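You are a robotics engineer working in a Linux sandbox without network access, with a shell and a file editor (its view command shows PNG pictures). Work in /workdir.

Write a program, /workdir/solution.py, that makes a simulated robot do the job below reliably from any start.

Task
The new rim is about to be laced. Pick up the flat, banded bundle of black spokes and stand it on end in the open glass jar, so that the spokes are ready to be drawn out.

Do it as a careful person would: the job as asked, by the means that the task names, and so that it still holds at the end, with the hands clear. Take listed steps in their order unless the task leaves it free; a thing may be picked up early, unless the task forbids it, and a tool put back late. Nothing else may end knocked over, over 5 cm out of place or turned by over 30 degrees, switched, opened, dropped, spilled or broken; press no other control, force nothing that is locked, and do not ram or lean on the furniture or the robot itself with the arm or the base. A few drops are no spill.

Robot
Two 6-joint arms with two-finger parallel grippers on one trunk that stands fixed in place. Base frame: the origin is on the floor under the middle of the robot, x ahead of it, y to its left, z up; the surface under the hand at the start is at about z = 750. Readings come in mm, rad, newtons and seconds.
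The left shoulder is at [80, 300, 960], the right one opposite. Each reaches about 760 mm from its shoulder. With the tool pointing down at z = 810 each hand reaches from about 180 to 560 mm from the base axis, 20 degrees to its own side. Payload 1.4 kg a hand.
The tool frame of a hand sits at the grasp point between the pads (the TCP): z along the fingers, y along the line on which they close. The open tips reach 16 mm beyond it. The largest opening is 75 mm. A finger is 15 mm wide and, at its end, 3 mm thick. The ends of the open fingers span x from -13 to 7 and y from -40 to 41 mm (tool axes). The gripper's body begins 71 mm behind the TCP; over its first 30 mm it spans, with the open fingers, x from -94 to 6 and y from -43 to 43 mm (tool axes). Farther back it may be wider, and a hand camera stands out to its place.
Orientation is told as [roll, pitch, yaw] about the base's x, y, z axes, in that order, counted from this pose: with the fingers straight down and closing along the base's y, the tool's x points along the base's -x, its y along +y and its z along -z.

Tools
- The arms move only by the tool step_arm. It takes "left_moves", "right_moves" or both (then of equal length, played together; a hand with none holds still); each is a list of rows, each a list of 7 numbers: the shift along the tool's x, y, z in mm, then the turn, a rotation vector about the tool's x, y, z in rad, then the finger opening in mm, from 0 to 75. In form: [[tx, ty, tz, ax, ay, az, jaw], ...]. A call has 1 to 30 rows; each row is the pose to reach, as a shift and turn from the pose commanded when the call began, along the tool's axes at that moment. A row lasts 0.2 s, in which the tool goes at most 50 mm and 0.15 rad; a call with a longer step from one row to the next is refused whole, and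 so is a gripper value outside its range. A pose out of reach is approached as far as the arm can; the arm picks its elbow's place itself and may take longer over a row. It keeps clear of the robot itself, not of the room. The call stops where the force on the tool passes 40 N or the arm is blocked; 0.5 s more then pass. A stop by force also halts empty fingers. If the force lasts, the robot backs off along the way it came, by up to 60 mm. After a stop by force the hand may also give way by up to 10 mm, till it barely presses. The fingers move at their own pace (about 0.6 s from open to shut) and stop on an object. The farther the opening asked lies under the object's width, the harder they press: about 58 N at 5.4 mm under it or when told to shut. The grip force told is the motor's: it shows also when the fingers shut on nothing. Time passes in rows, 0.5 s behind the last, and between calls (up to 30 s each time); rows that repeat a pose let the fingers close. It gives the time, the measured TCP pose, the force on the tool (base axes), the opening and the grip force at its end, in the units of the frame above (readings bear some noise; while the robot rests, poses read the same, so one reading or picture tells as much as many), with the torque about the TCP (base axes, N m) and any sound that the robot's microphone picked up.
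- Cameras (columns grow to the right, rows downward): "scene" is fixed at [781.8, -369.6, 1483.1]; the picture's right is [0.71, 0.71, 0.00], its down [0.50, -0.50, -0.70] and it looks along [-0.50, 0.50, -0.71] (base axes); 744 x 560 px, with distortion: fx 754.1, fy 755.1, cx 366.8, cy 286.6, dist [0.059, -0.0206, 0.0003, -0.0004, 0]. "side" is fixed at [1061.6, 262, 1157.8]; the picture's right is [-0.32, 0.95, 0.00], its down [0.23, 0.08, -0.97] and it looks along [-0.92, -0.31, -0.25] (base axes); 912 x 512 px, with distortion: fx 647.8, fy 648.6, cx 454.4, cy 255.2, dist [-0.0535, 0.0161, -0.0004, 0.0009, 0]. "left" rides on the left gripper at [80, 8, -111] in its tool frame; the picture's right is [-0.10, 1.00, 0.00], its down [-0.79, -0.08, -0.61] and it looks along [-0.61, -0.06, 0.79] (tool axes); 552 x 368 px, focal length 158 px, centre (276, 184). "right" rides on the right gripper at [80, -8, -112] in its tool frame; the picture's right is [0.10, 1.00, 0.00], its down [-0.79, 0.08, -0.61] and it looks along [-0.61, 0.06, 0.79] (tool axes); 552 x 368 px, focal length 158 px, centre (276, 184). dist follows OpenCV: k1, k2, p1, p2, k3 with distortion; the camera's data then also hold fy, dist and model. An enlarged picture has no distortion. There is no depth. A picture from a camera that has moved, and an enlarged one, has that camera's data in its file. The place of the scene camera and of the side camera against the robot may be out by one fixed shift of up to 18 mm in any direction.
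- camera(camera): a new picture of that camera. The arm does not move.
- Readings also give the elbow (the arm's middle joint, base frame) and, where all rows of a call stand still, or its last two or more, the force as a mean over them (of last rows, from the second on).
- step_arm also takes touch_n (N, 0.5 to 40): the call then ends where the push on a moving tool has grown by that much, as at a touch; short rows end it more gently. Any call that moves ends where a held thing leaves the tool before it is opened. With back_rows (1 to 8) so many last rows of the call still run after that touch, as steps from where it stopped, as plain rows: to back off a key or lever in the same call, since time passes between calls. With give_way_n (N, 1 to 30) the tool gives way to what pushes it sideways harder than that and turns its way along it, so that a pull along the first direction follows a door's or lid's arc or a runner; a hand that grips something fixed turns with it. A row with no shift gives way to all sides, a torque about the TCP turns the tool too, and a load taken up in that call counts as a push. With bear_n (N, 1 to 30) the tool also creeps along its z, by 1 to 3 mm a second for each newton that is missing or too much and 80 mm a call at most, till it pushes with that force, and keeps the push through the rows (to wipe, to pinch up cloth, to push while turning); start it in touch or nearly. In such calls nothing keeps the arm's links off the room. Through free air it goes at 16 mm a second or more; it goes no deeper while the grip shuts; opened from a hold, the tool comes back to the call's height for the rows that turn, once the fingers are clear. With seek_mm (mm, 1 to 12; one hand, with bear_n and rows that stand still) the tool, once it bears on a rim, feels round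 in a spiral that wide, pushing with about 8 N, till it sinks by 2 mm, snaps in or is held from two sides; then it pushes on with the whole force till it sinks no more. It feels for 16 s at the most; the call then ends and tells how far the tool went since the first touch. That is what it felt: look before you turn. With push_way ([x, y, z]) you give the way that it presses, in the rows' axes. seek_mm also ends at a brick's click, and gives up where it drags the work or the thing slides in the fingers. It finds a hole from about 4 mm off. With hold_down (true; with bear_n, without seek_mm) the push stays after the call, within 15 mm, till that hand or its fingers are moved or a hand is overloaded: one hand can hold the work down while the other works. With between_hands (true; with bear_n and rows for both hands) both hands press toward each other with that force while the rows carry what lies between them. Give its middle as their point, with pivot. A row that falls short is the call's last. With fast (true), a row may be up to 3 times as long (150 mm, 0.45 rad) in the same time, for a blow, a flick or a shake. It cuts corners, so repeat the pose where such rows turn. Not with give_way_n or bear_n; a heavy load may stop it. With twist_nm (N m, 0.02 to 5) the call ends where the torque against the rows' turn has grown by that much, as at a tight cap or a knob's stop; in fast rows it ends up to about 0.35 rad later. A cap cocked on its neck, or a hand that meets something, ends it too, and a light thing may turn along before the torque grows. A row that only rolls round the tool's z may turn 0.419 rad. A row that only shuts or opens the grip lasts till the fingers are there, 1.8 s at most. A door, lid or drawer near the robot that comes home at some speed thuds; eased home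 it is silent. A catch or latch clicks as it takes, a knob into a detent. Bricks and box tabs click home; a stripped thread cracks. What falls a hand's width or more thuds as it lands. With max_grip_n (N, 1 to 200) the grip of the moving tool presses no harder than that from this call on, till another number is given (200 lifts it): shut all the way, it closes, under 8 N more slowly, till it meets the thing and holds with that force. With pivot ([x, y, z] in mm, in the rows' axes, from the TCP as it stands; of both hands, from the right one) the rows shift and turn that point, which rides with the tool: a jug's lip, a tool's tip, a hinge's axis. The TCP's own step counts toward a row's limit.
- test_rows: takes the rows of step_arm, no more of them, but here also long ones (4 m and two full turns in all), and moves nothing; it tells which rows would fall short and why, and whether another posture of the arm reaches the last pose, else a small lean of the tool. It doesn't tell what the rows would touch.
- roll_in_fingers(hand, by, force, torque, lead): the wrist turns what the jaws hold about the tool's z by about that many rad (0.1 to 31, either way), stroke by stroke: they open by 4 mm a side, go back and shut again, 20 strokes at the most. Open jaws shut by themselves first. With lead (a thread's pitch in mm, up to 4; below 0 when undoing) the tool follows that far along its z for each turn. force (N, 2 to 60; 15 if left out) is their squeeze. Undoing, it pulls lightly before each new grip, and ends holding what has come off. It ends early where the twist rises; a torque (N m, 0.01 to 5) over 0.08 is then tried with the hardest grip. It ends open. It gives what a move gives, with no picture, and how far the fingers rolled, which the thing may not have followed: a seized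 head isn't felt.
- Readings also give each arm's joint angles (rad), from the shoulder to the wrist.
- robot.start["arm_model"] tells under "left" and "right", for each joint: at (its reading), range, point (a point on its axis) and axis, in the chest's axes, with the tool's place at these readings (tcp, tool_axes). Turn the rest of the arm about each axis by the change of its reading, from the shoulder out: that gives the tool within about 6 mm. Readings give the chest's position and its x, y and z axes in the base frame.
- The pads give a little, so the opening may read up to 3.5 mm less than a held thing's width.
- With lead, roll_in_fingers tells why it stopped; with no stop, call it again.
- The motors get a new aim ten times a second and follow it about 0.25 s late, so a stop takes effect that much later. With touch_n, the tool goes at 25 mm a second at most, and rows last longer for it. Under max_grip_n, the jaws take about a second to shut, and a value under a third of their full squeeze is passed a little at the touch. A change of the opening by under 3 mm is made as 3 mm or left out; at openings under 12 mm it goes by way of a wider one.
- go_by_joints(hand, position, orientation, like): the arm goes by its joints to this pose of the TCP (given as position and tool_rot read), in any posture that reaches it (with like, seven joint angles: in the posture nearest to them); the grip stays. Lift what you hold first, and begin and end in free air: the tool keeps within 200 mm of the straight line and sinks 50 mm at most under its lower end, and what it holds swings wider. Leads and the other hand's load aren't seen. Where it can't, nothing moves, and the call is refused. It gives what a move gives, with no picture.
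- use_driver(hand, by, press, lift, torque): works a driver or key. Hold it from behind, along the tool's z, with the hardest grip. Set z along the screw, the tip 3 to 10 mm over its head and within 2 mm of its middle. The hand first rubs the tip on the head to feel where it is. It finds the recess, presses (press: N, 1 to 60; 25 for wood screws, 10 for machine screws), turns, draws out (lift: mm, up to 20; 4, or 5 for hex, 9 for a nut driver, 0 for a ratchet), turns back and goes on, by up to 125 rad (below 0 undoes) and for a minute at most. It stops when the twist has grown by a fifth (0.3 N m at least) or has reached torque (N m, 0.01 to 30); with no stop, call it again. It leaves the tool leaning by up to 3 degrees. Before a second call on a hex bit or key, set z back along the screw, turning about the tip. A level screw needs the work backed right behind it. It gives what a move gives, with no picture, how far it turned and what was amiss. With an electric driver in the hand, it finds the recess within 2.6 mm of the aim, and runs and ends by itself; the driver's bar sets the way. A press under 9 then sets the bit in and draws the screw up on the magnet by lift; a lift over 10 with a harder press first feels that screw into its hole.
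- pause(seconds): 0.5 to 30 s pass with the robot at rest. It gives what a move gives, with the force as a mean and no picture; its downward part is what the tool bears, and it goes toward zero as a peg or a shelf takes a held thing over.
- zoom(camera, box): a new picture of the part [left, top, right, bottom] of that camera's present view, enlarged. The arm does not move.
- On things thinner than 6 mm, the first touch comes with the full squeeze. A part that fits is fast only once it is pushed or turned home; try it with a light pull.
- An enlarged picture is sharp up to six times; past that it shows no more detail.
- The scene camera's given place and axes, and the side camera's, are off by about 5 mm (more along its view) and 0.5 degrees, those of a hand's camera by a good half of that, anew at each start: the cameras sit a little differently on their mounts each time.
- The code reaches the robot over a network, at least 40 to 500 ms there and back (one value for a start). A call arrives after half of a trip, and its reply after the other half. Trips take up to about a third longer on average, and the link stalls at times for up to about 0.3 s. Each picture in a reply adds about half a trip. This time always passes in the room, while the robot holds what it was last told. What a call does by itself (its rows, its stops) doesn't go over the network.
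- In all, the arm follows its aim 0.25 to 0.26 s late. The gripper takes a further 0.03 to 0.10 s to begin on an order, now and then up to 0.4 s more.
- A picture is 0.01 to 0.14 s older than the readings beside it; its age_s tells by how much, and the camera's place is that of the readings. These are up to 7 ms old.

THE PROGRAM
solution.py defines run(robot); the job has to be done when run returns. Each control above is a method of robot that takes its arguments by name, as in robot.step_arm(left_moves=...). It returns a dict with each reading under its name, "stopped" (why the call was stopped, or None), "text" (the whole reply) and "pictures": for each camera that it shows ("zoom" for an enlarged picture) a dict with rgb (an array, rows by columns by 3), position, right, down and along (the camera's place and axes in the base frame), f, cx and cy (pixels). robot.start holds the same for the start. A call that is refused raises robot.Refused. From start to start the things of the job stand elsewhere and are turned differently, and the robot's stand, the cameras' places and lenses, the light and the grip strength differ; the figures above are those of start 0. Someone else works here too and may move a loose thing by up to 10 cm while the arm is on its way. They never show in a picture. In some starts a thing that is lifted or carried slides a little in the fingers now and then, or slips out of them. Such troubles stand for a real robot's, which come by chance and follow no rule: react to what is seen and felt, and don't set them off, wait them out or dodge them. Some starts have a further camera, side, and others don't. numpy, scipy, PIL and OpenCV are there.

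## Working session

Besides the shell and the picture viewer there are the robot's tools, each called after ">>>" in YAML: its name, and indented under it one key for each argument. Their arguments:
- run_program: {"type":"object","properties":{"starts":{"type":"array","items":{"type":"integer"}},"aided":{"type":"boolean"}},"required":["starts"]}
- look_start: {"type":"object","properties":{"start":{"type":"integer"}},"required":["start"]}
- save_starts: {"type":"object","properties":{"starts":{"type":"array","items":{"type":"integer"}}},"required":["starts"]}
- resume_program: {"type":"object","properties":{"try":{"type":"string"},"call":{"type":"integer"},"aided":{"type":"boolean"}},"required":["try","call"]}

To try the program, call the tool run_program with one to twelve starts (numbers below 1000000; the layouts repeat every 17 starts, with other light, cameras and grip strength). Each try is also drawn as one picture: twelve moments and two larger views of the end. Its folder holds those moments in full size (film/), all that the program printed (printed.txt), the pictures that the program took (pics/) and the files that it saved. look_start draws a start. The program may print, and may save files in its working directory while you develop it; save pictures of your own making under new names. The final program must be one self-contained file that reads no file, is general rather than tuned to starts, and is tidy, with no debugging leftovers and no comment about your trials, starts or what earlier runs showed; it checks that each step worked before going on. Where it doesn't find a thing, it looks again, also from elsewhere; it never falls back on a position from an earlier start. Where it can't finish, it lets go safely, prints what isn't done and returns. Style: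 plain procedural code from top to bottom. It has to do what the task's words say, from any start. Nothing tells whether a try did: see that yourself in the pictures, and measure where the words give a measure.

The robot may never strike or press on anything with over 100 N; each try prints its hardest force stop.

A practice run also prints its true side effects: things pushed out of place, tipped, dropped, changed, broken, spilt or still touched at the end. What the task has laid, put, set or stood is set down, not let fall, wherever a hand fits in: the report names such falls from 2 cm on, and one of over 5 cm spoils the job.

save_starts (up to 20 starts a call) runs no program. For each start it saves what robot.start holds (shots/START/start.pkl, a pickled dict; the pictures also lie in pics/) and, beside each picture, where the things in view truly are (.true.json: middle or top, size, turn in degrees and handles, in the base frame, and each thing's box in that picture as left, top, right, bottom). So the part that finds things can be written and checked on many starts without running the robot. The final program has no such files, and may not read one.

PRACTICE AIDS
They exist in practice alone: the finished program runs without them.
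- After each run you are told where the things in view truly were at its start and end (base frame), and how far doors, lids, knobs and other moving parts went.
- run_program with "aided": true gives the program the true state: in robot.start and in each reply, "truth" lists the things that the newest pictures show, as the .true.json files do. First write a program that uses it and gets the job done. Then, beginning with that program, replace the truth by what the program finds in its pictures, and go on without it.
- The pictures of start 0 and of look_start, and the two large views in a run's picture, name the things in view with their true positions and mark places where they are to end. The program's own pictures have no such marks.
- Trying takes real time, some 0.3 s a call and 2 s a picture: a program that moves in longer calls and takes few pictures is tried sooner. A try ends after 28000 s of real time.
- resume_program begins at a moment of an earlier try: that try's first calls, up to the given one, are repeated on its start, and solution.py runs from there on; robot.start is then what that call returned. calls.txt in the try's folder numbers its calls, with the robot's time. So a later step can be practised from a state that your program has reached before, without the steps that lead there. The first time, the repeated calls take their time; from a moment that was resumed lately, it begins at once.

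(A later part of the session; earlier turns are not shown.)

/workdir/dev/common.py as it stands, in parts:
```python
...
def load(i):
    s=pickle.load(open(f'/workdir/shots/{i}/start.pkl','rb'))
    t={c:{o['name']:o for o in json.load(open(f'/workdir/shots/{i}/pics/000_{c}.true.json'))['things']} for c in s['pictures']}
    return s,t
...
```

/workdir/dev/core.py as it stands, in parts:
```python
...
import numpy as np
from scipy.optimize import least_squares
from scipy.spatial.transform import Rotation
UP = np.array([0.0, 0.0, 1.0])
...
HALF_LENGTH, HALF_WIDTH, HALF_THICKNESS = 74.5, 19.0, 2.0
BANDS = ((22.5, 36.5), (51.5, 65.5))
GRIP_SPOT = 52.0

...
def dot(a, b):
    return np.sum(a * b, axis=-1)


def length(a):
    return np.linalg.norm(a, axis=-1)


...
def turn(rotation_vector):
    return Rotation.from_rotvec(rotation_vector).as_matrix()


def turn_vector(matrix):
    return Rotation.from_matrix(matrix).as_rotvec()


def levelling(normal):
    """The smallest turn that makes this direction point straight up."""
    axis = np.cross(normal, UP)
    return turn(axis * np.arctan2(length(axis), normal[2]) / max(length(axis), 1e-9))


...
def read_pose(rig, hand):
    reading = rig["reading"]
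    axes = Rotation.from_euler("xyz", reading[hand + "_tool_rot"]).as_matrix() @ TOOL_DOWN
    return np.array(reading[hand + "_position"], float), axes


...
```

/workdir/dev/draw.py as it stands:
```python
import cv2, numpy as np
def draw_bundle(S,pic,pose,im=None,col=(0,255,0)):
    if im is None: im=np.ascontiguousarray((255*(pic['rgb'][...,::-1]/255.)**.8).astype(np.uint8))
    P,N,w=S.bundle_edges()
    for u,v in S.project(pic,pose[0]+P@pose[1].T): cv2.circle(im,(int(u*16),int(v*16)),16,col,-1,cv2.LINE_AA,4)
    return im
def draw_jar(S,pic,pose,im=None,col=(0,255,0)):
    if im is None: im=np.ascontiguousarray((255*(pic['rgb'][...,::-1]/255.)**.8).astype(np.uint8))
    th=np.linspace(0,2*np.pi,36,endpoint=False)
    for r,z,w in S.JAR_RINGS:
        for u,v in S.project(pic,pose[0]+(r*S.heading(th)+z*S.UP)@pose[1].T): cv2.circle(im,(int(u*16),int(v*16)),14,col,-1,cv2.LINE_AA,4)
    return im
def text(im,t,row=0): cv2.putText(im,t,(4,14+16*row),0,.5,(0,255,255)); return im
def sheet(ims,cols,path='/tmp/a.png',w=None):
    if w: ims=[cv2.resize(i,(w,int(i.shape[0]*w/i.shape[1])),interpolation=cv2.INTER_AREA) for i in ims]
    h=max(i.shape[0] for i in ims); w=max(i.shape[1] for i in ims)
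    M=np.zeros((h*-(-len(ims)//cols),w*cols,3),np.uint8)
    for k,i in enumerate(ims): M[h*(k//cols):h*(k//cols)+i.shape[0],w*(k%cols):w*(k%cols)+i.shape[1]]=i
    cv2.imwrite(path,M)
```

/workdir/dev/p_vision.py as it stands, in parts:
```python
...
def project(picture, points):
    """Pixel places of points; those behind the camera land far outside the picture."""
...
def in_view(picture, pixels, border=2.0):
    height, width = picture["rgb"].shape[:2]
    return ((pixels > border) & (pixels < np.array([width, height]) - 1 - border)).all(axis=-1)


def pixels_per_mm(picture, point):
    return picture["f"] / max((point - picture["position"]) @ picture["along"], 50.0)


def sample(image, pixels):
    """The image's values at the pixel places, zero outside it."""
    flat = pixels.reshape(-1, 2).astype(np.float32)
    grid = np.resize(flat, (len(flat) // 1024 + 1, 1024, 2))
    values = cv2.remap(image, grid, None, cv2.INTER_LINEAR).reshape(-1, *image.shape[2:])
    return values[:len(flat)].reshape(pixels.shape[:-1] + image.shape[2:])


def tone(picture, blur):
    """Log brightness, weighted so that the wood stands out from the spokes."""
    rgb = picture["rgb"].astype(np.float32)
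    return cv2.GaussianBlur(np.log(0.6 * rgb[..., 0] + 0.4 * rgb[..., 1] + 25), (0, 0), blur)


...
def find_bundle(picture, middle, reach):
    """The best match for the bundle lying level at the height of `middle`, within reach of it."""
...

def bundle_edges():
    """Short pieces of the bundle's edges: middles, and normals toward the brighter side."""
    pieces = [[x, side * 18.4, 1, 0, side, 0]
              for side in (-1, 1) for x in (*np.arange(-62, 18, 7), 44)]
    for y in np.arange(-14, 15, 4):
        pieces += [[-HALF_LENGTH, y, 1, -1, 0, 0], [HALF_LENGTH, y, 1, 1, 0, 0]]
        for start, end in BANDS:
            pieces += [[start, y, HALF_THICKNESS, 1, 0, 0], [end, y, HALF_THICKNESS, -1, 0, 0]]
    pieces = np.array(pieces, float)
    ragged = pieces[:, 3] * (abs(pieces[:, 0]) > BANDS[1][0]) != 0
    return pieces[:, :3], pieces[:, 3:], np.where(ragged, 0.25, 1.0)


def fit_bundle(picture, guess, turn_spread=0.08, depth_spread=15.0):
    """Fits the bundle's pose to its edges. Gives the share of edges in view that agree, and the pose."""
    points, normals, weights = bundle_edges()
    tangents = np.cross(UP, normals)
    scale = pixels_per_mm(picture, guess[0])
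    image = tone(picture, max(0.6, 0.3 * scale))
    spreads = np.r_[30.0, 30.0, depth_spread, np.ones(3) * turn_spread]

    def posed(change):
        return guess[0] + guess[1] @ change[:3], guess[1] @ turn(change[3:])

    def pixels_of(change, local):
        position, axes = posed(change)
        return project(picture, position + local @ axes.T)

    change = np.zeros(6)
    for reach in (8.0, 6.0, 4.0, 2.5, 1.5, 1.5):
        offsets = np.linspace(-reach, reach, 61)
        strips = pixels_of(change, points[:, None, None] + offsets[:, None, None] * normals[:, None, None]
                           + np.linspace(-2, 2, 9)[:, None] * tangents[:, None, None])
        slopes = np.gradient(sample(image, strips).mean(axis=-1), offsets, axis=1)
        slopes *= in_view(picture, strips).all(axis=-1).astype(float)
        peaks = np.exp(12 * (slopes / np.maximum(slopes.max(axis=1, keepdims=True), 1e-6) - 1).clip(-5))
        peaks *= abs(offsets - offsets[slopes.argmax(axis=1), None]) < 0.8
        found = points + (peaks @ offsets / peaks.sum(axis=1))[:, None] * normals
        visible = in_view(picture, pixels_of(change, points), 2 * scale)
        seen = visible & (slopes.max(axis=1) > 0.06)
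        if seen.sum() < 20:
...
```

View /tmp/a.png

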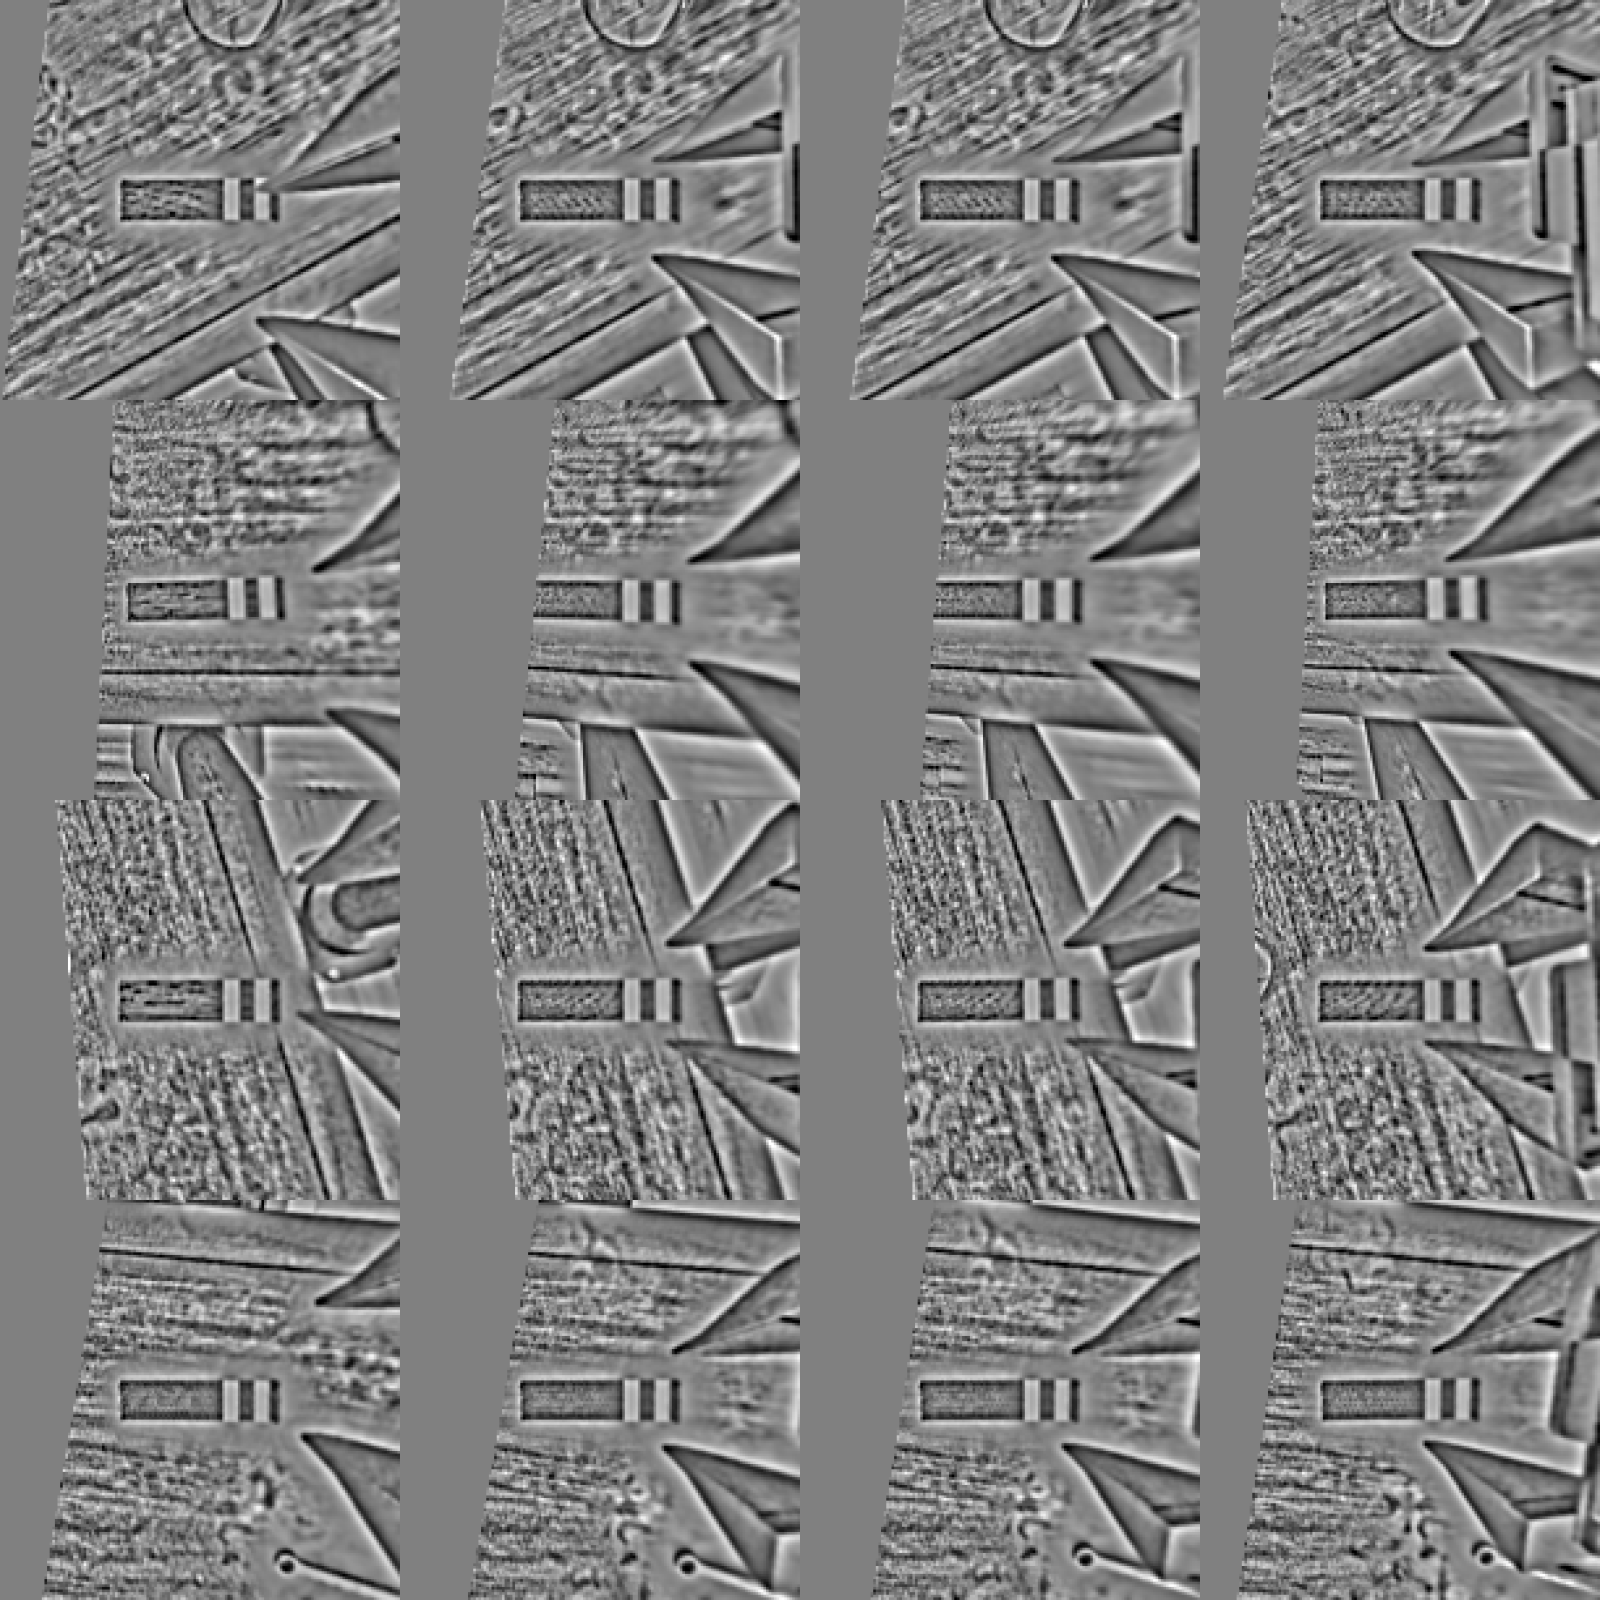

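```bash
cd /workdir/dev; python3 - <<'E'
s=open('p_vision.py').read()
i=s.index('def bundle_edges')
s=s[:i]+'''def bundle_edges():
    """Short pieces of the bundle's edges: middles, normals toward the brighter side, weights."""
    pieces = [[x, side * SPOKES_HALF_WIDTH, 1, 0, side, 0, 1]
              for side in (-1, 1) for x in (*np.arange(-61, 18, 6), 44)]
    (first, second), (third, fourth) = BANDS
    for y in np.arange(-4, 5) * SPOKE_PITCH:
        pieces += [[x, y, z, way, 0, 0, weight] for x, z, way, weight in (
            (-HALF_LENGTH, 1, -1, 0.2), (first, 2, 1, 0.7), (second, 2, -1, 1),
            (third, 2, 1, 0.7), (fourth, 2, -1, 0.2), (HALF_LENGTH, 1, 1, 0.2))]
    pieces = np.array(pieces, float)
    return pieces[:, :3], pieces[:, 3:6], pieces[:, 6]


def fit_bundle(picture, guess, turn_spread=0.06):
    """Fits the bundle's pose to its edges. Gives the share of edges in view that agree, and the pose."""
    points, normals, weights = bundle_edges()
    tangents = np.cross(UP, normals)
    scale = pixels_per_mm(picture, guess[0])
    image = tone(picture, max(0.6, 0.2 * scale))
    spreads = np.r_[20.0, 20.0, 20.0, np.ones(3) * turn_spread]
    offsets = np.arange(-12, 12.01, 0.15)
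    strips = (points[:, None, None] + offsets[:, None, None] * normals[:, None, None]
              + np.linspace(-0.45, 0.45, 10)[:, None] * SPOKE_PITCH * tangents[:, None, None])

    def posed(change):
        return guess[0] + guess[1] @ change[:3], guess[1] @ turn(change[3:])

    def pixels_of(change, local):
        position, axes = posed(change)
        return project(picture, position + local @ axes.T)

    change = np.zeros(6)
    for reach, blur in ((8, 1.6), (6, 1.6), (4, 1.2), (2.5, 0.9), (1.5, 0.6), (1.0, 0.5)):
        pixels = pixels_of(change, strips)
        steps = gaussian_filter1d(sample(image, pixels).mean(axis=-1), blur / 0.15, order=1) * blur / 0.06
        visible = in_view(picture, pixels[:, abs(offsets) < reach + 2 * blur]).all(axis=(1, 2))
        best = np.where(abs(offsets) < reach, steps, -1).argmax(axis=1)
        height = steps[np.arange(len(steps)), best]
        seen = visible & (height > 0.15) & (abs(offsets[best]) < reach - 0.15)
        if seen.sum() < 20:
            return 0.0, guess
        peaks = (steps - 0.8 * height[:, None]).clip(1e-9) * (abs(offsets - offsets[best, None]) < 1.5 * blur)
        found = points + (peaks @ offsets / peaks.sum(axis=1))[:, None] * normals
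        targets = pixels_of(change, found)
        across = (pixels_of(change, found + tangents) - targets) @ [[0, 1], [-1, 0]]
        across /= length(across)[:, None] + 1e-9
        noise = max(0.1 * reach * scale, 0.25)

        def misfit(trial):
            errors = dot(pixels_of(trial, points) - targets, across) * weights * seen / noise
            return np.r_[errors, 0.5 * trial / spreads]

        change = least_squares(misfit, change, loss="soft_l1", x_scale=spreads, max_nfev=30).x
    agree = seen & (abs(misfit(change)[:-6]) < 4)
    DEBUG.append((found - points, seen))
    return agree.sum() / max(visible.sum(), 60), posed(change)
DEBUG=[]

'''
s=s.replace("np.log(0.6 * rgb[..., 0] + 0.4 * rgb[..., 1] + 25)","np.log((rgb @ np.float32([0.9, 0.35, -0.35])).clip(0) + 20)")
open('p_vision.py','w').write(s)
s=open('p_head.py').read()
s=s.replace("from scipy.optimize","from scipy.ndimage import gaussian_filter1d\nfrom scipy.optimize").replace("GRIP_SPOT =","SPOKES_HALF_WIDTH, SPOKE_PITCH = 18.4, 3.75\nGRIP_SPOT =")
open('p_head.py','w').write(s)
E
cat p_head.py p_motion.py p_vision.py > core.py
cat > e6.py <<'E'
import core as S, pickle, numpy as np, time
from draw import *
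ims=[];R_=[]
for st in (2,5,11,16):
    L=pickle.load(open(f'../runs/006_start{st}/log.pkl','rb'))
    b=[o for o in L[0][1]['truth'] if o['name'].startswith('bundle')][0]
    out=''
    for e in L[1:]:
        tag,x,rd,h=e
        pic=list(x['pictures'].values())[0]
        t=time.time()
        if not tag.endswith('z'): sc,g=S.find_bundle(pic,np.array(b['centre']),60); 
        q,pose=S.fit_bundle(pic,g)
        p,R=S.read_pose({'reading':rd},h)
        C=S.levelling(pose[1][:,2]); c=p+C@(pose[0]-p); Rb=C@pose[1]
        out+=f"{st} {tag:7s} {sc:.2f} {q:.2f} {np.round(np.degrees(Rb.T@S.turn_vector(C))[:2],1)} z {c[2]-752:.1f}".ljust(48)+('\n' if tag.endswith('z') else '')
        if tag.endswith('z'):
            d,seen=S.DEBUG[-1]; d=(d*S.bundle_edges()[1]).sum(1); d[~seen]=np.nan; R_.append(d)
    print(out,end='')
m=np.nanmedian(R_,0); np.set_printoptions(precision=2,suppress=True,linewidth=200)
print(m[:30].reshape(2,-1)); print(m[30:].reshape(9,6).T); print(np.nanstd(R_,0)[30:].reshape(9,6).mean(0), np.isnan(R_).mean(0)[30:].reshape(9,6).mean(0))
E
python3 e6.py 2>&1 | grep -v Warn
```

```text
2 high    0.88 0.73 [4.7 0.2] z -2.7            2 highz   0.88 0.80 [6.3 0.7] z 0.2             
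2 mid     0.92 0.89 [-0.7  1.7] z 0.4           2 midz    0.92 0.89 [0.7 0.8] z 1.1             
2 back    0.90 0.92 [2.8 1.5] z 2.2             2 backz   0.90 0.83 [3.  3.4] z 5.2             
2 low     0.90 0.90 [-0.8  2.3] z 0.8           2 lowz    0.90 0.89 [0.9 1.3] z 1.6             
2 roll    0.90 0.98 [-0.8  2.2] z -1.1          2 rollz   0.90 0.94 [-2.8  2.1] z 0.1           
2 roll2   0.86 0.89 [4.6 2. ] z 2.5             2 roll2z  0.86 0.92 [4.5 1.6] z 2.8             
5 high    0.94 0.71 [ 1.3 -3.7] z -6.9          5 highz   0.94 0.89 [ 3.8 -3.7] z -4.1          
5 mid     0.86 0.67 [-2.9 -3.5] z -1.4          5 midz    0.86 0.99 [-1.3 -3. ] z 0.0           
5 back    0.93 0.71 [-1.9 -3.4] z -1.8          5 backz   0.93 1.00 [-1.7 -3.1] z 0.3           
5 low     0.83 0.81 [-1.4 -3.3] z -1.3          5 lowz    0.83 0.96 [-1.1 -2.7] z 0.2           
5 roll    0.81 0.77 [-1.4 -3. ] z -0.5          5 rollz   0.81 0.99 [-2.3 -2.7] z 0.5           
5 roll2   0.81 0.83 [-0.2 -2.8] z -1.0          5 roll2z  0.81 0.92 [-2.2 -0.1] z -4.8          
11 high    0.92 0.83 [-6.7 -0.7] z -1.3         11 highz   0.92 0.88 [-7.3 -1.6] z -0.9         
11 mid     0.93 0.83 [ 2.9 -1.1] z 5.2          11 midz    0.93 0.86 [ 1.3 -2.3] z 5.0          
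11 back    0.92 0.81 [ 0.3 -1.1] z 3.9          11 backz   0.92 0.89 [ 0.7 -1.9] z 5.9          
11 low     0.91 0.80 [ 2.3 -0.6] z 7.0          11 lowz    0.91 0.88 [ 1.8 -1.9] z 5.9          
11 roll    0.89 0.99 [-0.7 -1.9] z 4.9          11 rollz   0.89 0.99 [-1.4 -2.2] z 5.5          
11 roll2   0.91 0.96 [ 3.6 -0.3] z 2.9          11 roll2z  0.91 0.87 [ 5.6 -1.1] z 4.3          
16 high    0.95 0.94 [-2.7 -1.9] z -4.6         16 highz   0.95 0.98 [-7.7 -2.5] z -5.4         
16 mid     0.94 0.89 [-3.8 -2.2] z 0.6          16 midz    0.94 0.90 [-2.6 -3.7] z 0.5          
16 back    0.93 0.94 [-2.9 -2.8] z 0.5          16 backz   0.93 0.93 [-1.3 -3.7] z 2.4          
16 low     0.91 0.93 [-3.6 -2.5] z 1.0          16 lowz    0.91 0.94 [-3.  -3.3] z 1.1          
16 roll    0.90 0.94 [-4.2 -2.4] z 1.3          16 rollz   0.90 0.96 [ 7.8 -2.5] z 0.9          
16 roll2   0.91 0.89 [ 3.  -2.8] z 0.6          16 roll2z  0.91 0.89 [ 1.6 -3.5] z 0.9          
[[-0.03 -0.02  0.    0.01  0.02  0.03  0.03  0.05  0.06  0.07  0.09  0.11  0.1   0.11  0.4 ]
 [-0.03 -0.02 -0.01 -0.    0.    0.01  0.06  0.04  0.08  0.07  0.12  0.11  0.14  0.13  0.46]]
[[-0.62  0.04 -0.56 -0.45 -0.52 -0.56 -0.04 -0.1   0.05]
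 [-0.12 -0.12 -0.12 -0.14 -0.13 -0.12 -0.11 -0.08 -0.13]
 [-0.39 -0.36 -0.3  -0.29 -0.29 -0.28 -0.35 -0.26 -0.35]
 [-0.48 -0.54 -0.46 -0.5  -0.55 -0.61 -0.52 -0.58 -0.59]
 [-0.01  0.04  0.14  0.24  0.16  0.13  0.16  0.19  0.17]
 [ 0.29 -0.58 -0.37 -0.26  0.39 -0.18 -0.04 -0.4  -0.08]]
[0.37 0.15 0.19 0.18 0.35 0.26] [0.74 0.   0.01 0.1  0.06 0.2 ]
```

```bash
cd /workdir/dev; ls; cat p_head.py p_motion.py
```

```text
common.py
core.py
draw.py
e1.py
e2.py
e3.py
e4.py
e5.py
e6.py
e7.py
kin.py
mont.py
p_head.py
p_motion.py
p_vision.py
t_data1.py
vis.py
"""Stands the flat bundle of spokes, heads up, in the open glass jar.

All lengths are in mm and all angles in rad. A pose is a pair (position, axes),
with the axes as the columns of a matrix.
"""
import cv2
import numpy as np
from scipy.ndimage import gaussian_filter1d
from scipy.optimize import least_squares
from scipy.spatial.transform import Rotation

UP = np.array([0.0, 0.0, 1.0])
TABLE = 750.0
HANDS = ("right", "left")

# The arms: swing, shoulder, elbow, wrist pitch, wrist sway and roll.
BASE = {"left": np.array([60.0, 300.0, 960.0]), "right": np.array([60.0, -300.0, 960.0])}
SHOULDER, UPPER_ARM, FOREARM, FOREARM_CRANK = 20.0, 264.0, 252.3, 0.24
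WRIST, TOOL_LENGTH, TOOL_OFFSET = 74.0, 166.4, 43.8
JOINT_LOW = np.array([-1.7, -1.53, 0.24, -1.53, -1.53, -2.05])
JOINT_HIGH = np.array([1.7, 2.05, 3.05, 1.53, 1.53, 2.05])
TOOL_DOWN = np.diag([-1.0, 1.0, -1.0])
FINGERTIP = np.array([0.0, 0.0, 14.0])
OPEN = 60.0

# Balls (x, y, z, radius) in the tool frame that cover the hand with its fingers at OPEN.
HAND_BALLS = np.array(
    [[x, side * y, z, r] for side in (-1, 1) for x, y, z, r in (
        (0, 32, 9, 7), (-5, 35, -6, 12), (-12, 39, -26, 18), (-8, 48, -52, 16),
        (-42, 46, -54, 16), (-82, 46, -60, 14), (-8, 28, -85, 19), (-44, 28, -85, 19),
        (-80, 28, -85, 19))]
    + [[-44, 0, -125, 36], [10, 0, -122, 16], [45, 0, -120, 16], [80, 0, -113, 24]], float)

# The bundle's frame: x toward the heads, y across, z out of its flat face.
HALF_LENGTH, HALF_WIDTH, HALF_THICKNESS = 74.5, 19.0, 2.0
BANDS = ((22.5, 36.5), (51.5, 65.5))
SPOKES_HALF_WIDTH, SPOKE_PITCH = 18.4, 3.75
GRIP_SPOT = 52.0

JAR_RADIUS, JAR_HEIGHT, JAR_FLOOR, MOUTH_RADIUS = 50.0, 103.0, 7.0, 41.0
# Rings (radius, height, weight) that show on the glass: rim, bead, shoulder and foot.
JAR_RINGS = ((42.8, 103.0, 1.0), (44.3, 86.0, 0.8), (50.0, 71.0, 0.4), (49.0, 2.0, 0.3))


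# ---------------------------------------------------------------- geometry

def dot(a, b):
    return np.sum(a * b, axis=-1)


def length(a):
    return np.linalg.norm(a, axis=-1)


def heading(yaw):
    return np.stack([np.cos(yaw), np.sin(yaw), np.zeros_like(yaw)], axis=-1)


def bearing(vector):
    return np.arctan2(vector[..., 1], vector[..., 0])


def turn(rotation_vector):
    return Rotation.from_rotvec(rotation_vector).as_matrix()


def turn_vector(matrix):
    return Rotation.from_matrix(matrix).as_rotvec()


def levelling(normal):
    """The smallest turn that makes this direction point straight up."""
    axis = np.cross(normal, UP)
    return turn(axis * np.arctan2(length(axis), normal[2]) / max(length(axis), 1e-9))


def tool_axes(yaw, pitch):
    """Fingers down, then swung toward the heading `yaw` by `pitch`; they close level."""
    yaw, pitch = np.broadcast_arrays(yaw, pitch)
    ahead, sine, cosine = heading(yaw), np.sin(pitch)[..., None], np.cos(pitch)[..., None]
    return np.stack([-cosine * ahead - sine * UP, np.cross(UP, ahead),
                     sine * ahead - cosine * UP], axis=-1)


def arm_points(hand, joints):
    """The tool's pose and the arm's elbow, wrist joint, wrist centre and sway axis."""
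    swing, shoulder, elbow, pitch, sway, roll = np.moveaxis(joints, -1, 0)[..., None]
    out = heading(swing[..., 0])

    def leaning(angle):
        return np.sin(angle) * out + np.cos(angle) * UP

    pitch = shoulder + elbow + pitch
    elbow_at = BASE[hand] + SHOULDER * out + UPPER_ARM * leaning(shoulder)
    joint_at = elbow_at + FOREARM * leaning(shoulder + elbow - FOREARM_CRANK)
    centre = joint_at + WRIST * leaning(pitch)
    sway_axis = leaning(pitch - np.pi / 2)
    z = np.cos(sway) * leaning(pitch) + np.sin(sway) * np.cross(UP, out)
    x = -np.cos(roll) * sway_axis - np.sin(roll) * np.cross(z, sway_axis)
    pose = centre + TOOL_OFFSET * x + TOOL_LENGTH * z, np.stack([x, np.cross(z, x), z], axis=-1)
    return pose, elbow_at, joint_at, centre, sway_axis


def joints_for(hand, position, axes):
    """The joint angles for a tool pose; out of reach, the elbow comes out stretched."""
    x, z = axes[..., 0], axes[..., 2]
    centre = position - TOOL_OFFSET * x - TOOL_LENGTH * z - BASE[hand]
    swing = bearing(centre)
    out = heading(swing)
    pitch = np.arctan2(dot(z, out), z[..., 2]) % (2 * np.pi)
    sway_axis = np.sin(pitch)[..., None] * UP - np.cos(pitch)[..., None] * out
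    radius = dot(centre, out) - WRIST * np.sin(pitch) - SHOULDER
    height = centre[..., 2] - WRIST * np.cos(pitch)
    cosine = (radius ** 2 + height ** 2 - UPPER_ARM ** 2 - FOREARM ** 2) / (2 * UPPER_ARM * FOREARM)
    bend = np.arccos(np.clip(cosine, -1, 1))
    shoulder = np.arctan2(radius, height) - np.arctan2(
        FOREARM * np.sin(bend), UPPER_ARM + FOREARM * np.cos(bend))
    elbow = bend + FOREARM_CRANK
    sway = np.arcsin(np.clip(dot(z, np.cross(UP, out)), -1, 1))
    roll = np.arctan2(dot(np.cross(x, sway_axis), z), -dot(sway_axis, x))
    return np.stack([swing, shoulder, elbow, pitch - shoulder - elbow, sway, roll], axis=-1)


def joint_room(joints):
    """How far the nearest joint is from its end; the elbow needs twice the room."""
    room = np.minimum(joints - JOINT_LOW, JOINT_HIGH - joints)
    return (room * [1, 1, 0.5, 1, 1, 1]).min(axis=-1)


def arm_balls(hand, joints, held=None):
    """Centres and radii of balls that cover the arm, the hand and a held bundle."""
    (position, axes), elbow, joint, centre, sway_axis = arm_points(hand, joints)
    local = HAND_BALLS
    if held is not None:
        along, across = np.meshgrid(np.linspace(-72, 72, 13), [-16, 0, 16])
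        flat = held[0] + along.reshape(-1, 1) * held[1][:, 0] + across.reshape(-1, 1) * held[1][:, 1]
        local = np.vstack([local, np.c_[flat, np.full(len(flat), 4.0)]])
    links = np.stack([centre, centre + 55 * sway_axis, joint, 0.7 * joint + 0.3 * elbow,
                      0.35 * joint + 0.65 * elbow, elbow], axis=-2)
    on_tool = position[..., None, :] + local[:, :3] @ np.swapaxes(axes, -1, -2)
    return np.concatenate([on_tool, links], axis=-2), np.r_[local[:, 3], 38, 42, 50, 45, 45, 55]


def jar_gap(balls, jar):
    """The least distance between the balls and the jar, taken as a solid cylinder."""
    centres, radii = balls
    beside = length(centres[..., :2] - jar[:2]) - JAR_RADIUS
    above = centres[..., 2] - jar[2] - JAR_HEIGHT
    outside = np.hypot(beside.clip(0), above.clip(0)) + np.maximum(beside, above).clip(None, 0)
    return (outside - radii).min(axis=-1)


def table_gap(balls):
    return (balls[0][..., 2] - balls[1]).min(axis=-1) - TABLE


# ---------------------------------------------------------------- moving

def read_pose(rig, hand):
    reading = rig["reading"]
    axes = Rotation.from_euler("xyz", reading[hand + "_tool_rot"]).as_matrix() @ TOOL_DOWN
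    return np.array(reading[hand + "_position"], float), axes


def follow(rig, hand, poses, jaw=None, **options):
    """Plays the poses as rows. Tells whether the arm went through them unhindered."""
    if jaw is not None:
        rig["jaw"][hand] = jaw
    for first in range(0, len(poses), 30):
        part = poses[first:first + 30]
        position, axes = rig["aim"][hand]
        rows = [[*map(float, axes.T @ (p - position)), *map(float, turn_vector(axes.T @ a)),
                 float(rig["jaw"][hand])] for p, a in part]
        rig["reading"] = rig["robot"].step_arm(**{hand + "_moves": rows}, **options)
        rig["aim"][hand] = part[-1]
        if rig["reading"]["stopped"] or "out of reach" in rig["reading"]["text"]:
            rig["aim"][hand] = read_pose(rig, hand)
            return False
    return True


def eased(count):
    return (1 - np.cos(np.pi * np.arange(1, count + 1) / count)) / 2


def go_straight(rig, hand, position, axes, step=12.0, **options):
    start, start_axes = rig["aim"][hand]
    spin = turn_vector(axes @ start_axes.T)
    count = int(1.6 * max(length(position - start) / step, length(spin) / 0.08)) + 1
    poses = [(start + s * (position - start), turn(s * spin) @ start_axes) for s in eased(count)]
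    return follow(rig, hand, poses, **options)


def nudge(rig, hand, position, axes, **options):
    """Moves so that the pose as read, not the command, comes to this pose."""
    (aim, aim_axes), (now, now_axes) = rig["aim"][hand], read_pose(rig, hand)
    return go_straight(rig, hand, aim + position - now, axes @ now_axes.T @ aim_axes, **options)


def set_jaw(rig, hand, opening, **options):
    return follow(rig, hand, [rig["aim"][hand]] * 6, jaw=opening, **options)


def plan_path(rig, hand, goal, jar, held=None, margin=30.0):
    """Joint angles along the shortest curve that keeps off the table, jar and other arm."""
    start = joints_for(hand, *rig["aim"][hand])
    other = HANDS[1 - HANDS.index(hand)]
    others, other_radii = arm_balls(other, joints_for(other, *read_pose(rig, other)))
    s = np.linspace(0, 1, 41)[:, None]
    rng = np.random.default_rng(0)
    best, best_cost = None, np.inf
    for spread in np.linspace(0, 0.7, 400):
        bows = rng.normal(0, spread, (2, 6)) * [0.4, 1, 1, 1, 0.3, 0.3]
        path = start + s * (goal - start) + 3 * s * (1 - s) * ((1 - s) * bows[0] + s * bows[1])
        balls = arm_balls(hand, path, held)
        gaps = [table_gap(balls) + 5, 300 * joint_room(path),
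                balls[0][..., 0].min(axis=-1) - 60,
                (length(balls[0][:, :, None] - others) - balls[1][:, None] - other_radii).min((1, 2))]
        if jar is not None:
            gaps.append(jar_gap(balls, jar))
        gaps = np.array(gaps)
        travel = np.r_[0, np.cumsum(length(np.diff(balls[0], axis=0)).mean(axis=-1))]
        wanted = np.minimum(margin, np.minimum(gaps[:, :1] + 0.15 * travel,
                                               gaps[:, -1:] + 0.15 * (travel[-1] - travel)))
        cost = travel[-1] + 30 * (wanted - gaps).max()
        if cost < best_cost and (gaps > np.minimum(wanted - 3, 10)).all():
            best, best_cost = path, cost
    return best


def travel_to(rig, hand, position, axes, jar, held=None, margin=30.0, **options):
    path = plan_path(rig, hand, joints_for(hand, position, axes), jar, held, margin)
    if path is None:
        return False
    positions, turns = arm_points(hand, path)[0]
    spins = length(turn_vector(turns[1:] @ np.swapaxes(turns[:-1], 1, 2)))
    rows = np.r_[0, np.cumsum(np.maximum(length(np.diff(positions, axis=0)) / 35, spins / 0.12) + 1e-6)]
    at = eased(int(1.6 * rows[-1]) + 1) * rows[-1]
    joints = np.stack([np.interp(at, rows, angles) for angles in path.T], axis=-1)
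    return follow(rig, hand, list(zip(*arm_points(hand, joints)[0])), **options)


def park(rig, hand, jar):
    """Draws the arm back to its own side, out of the other's way and the cameras' view."""
    yaw = 0.4 * np.sign(BASE[hand][1])
    position = BASE[hand] + 300 * heading(yaw) - 30 * UP
    return travel_to(rig, hand, position, tool_axes(yaw, 0.0), jar, margin=45)
```

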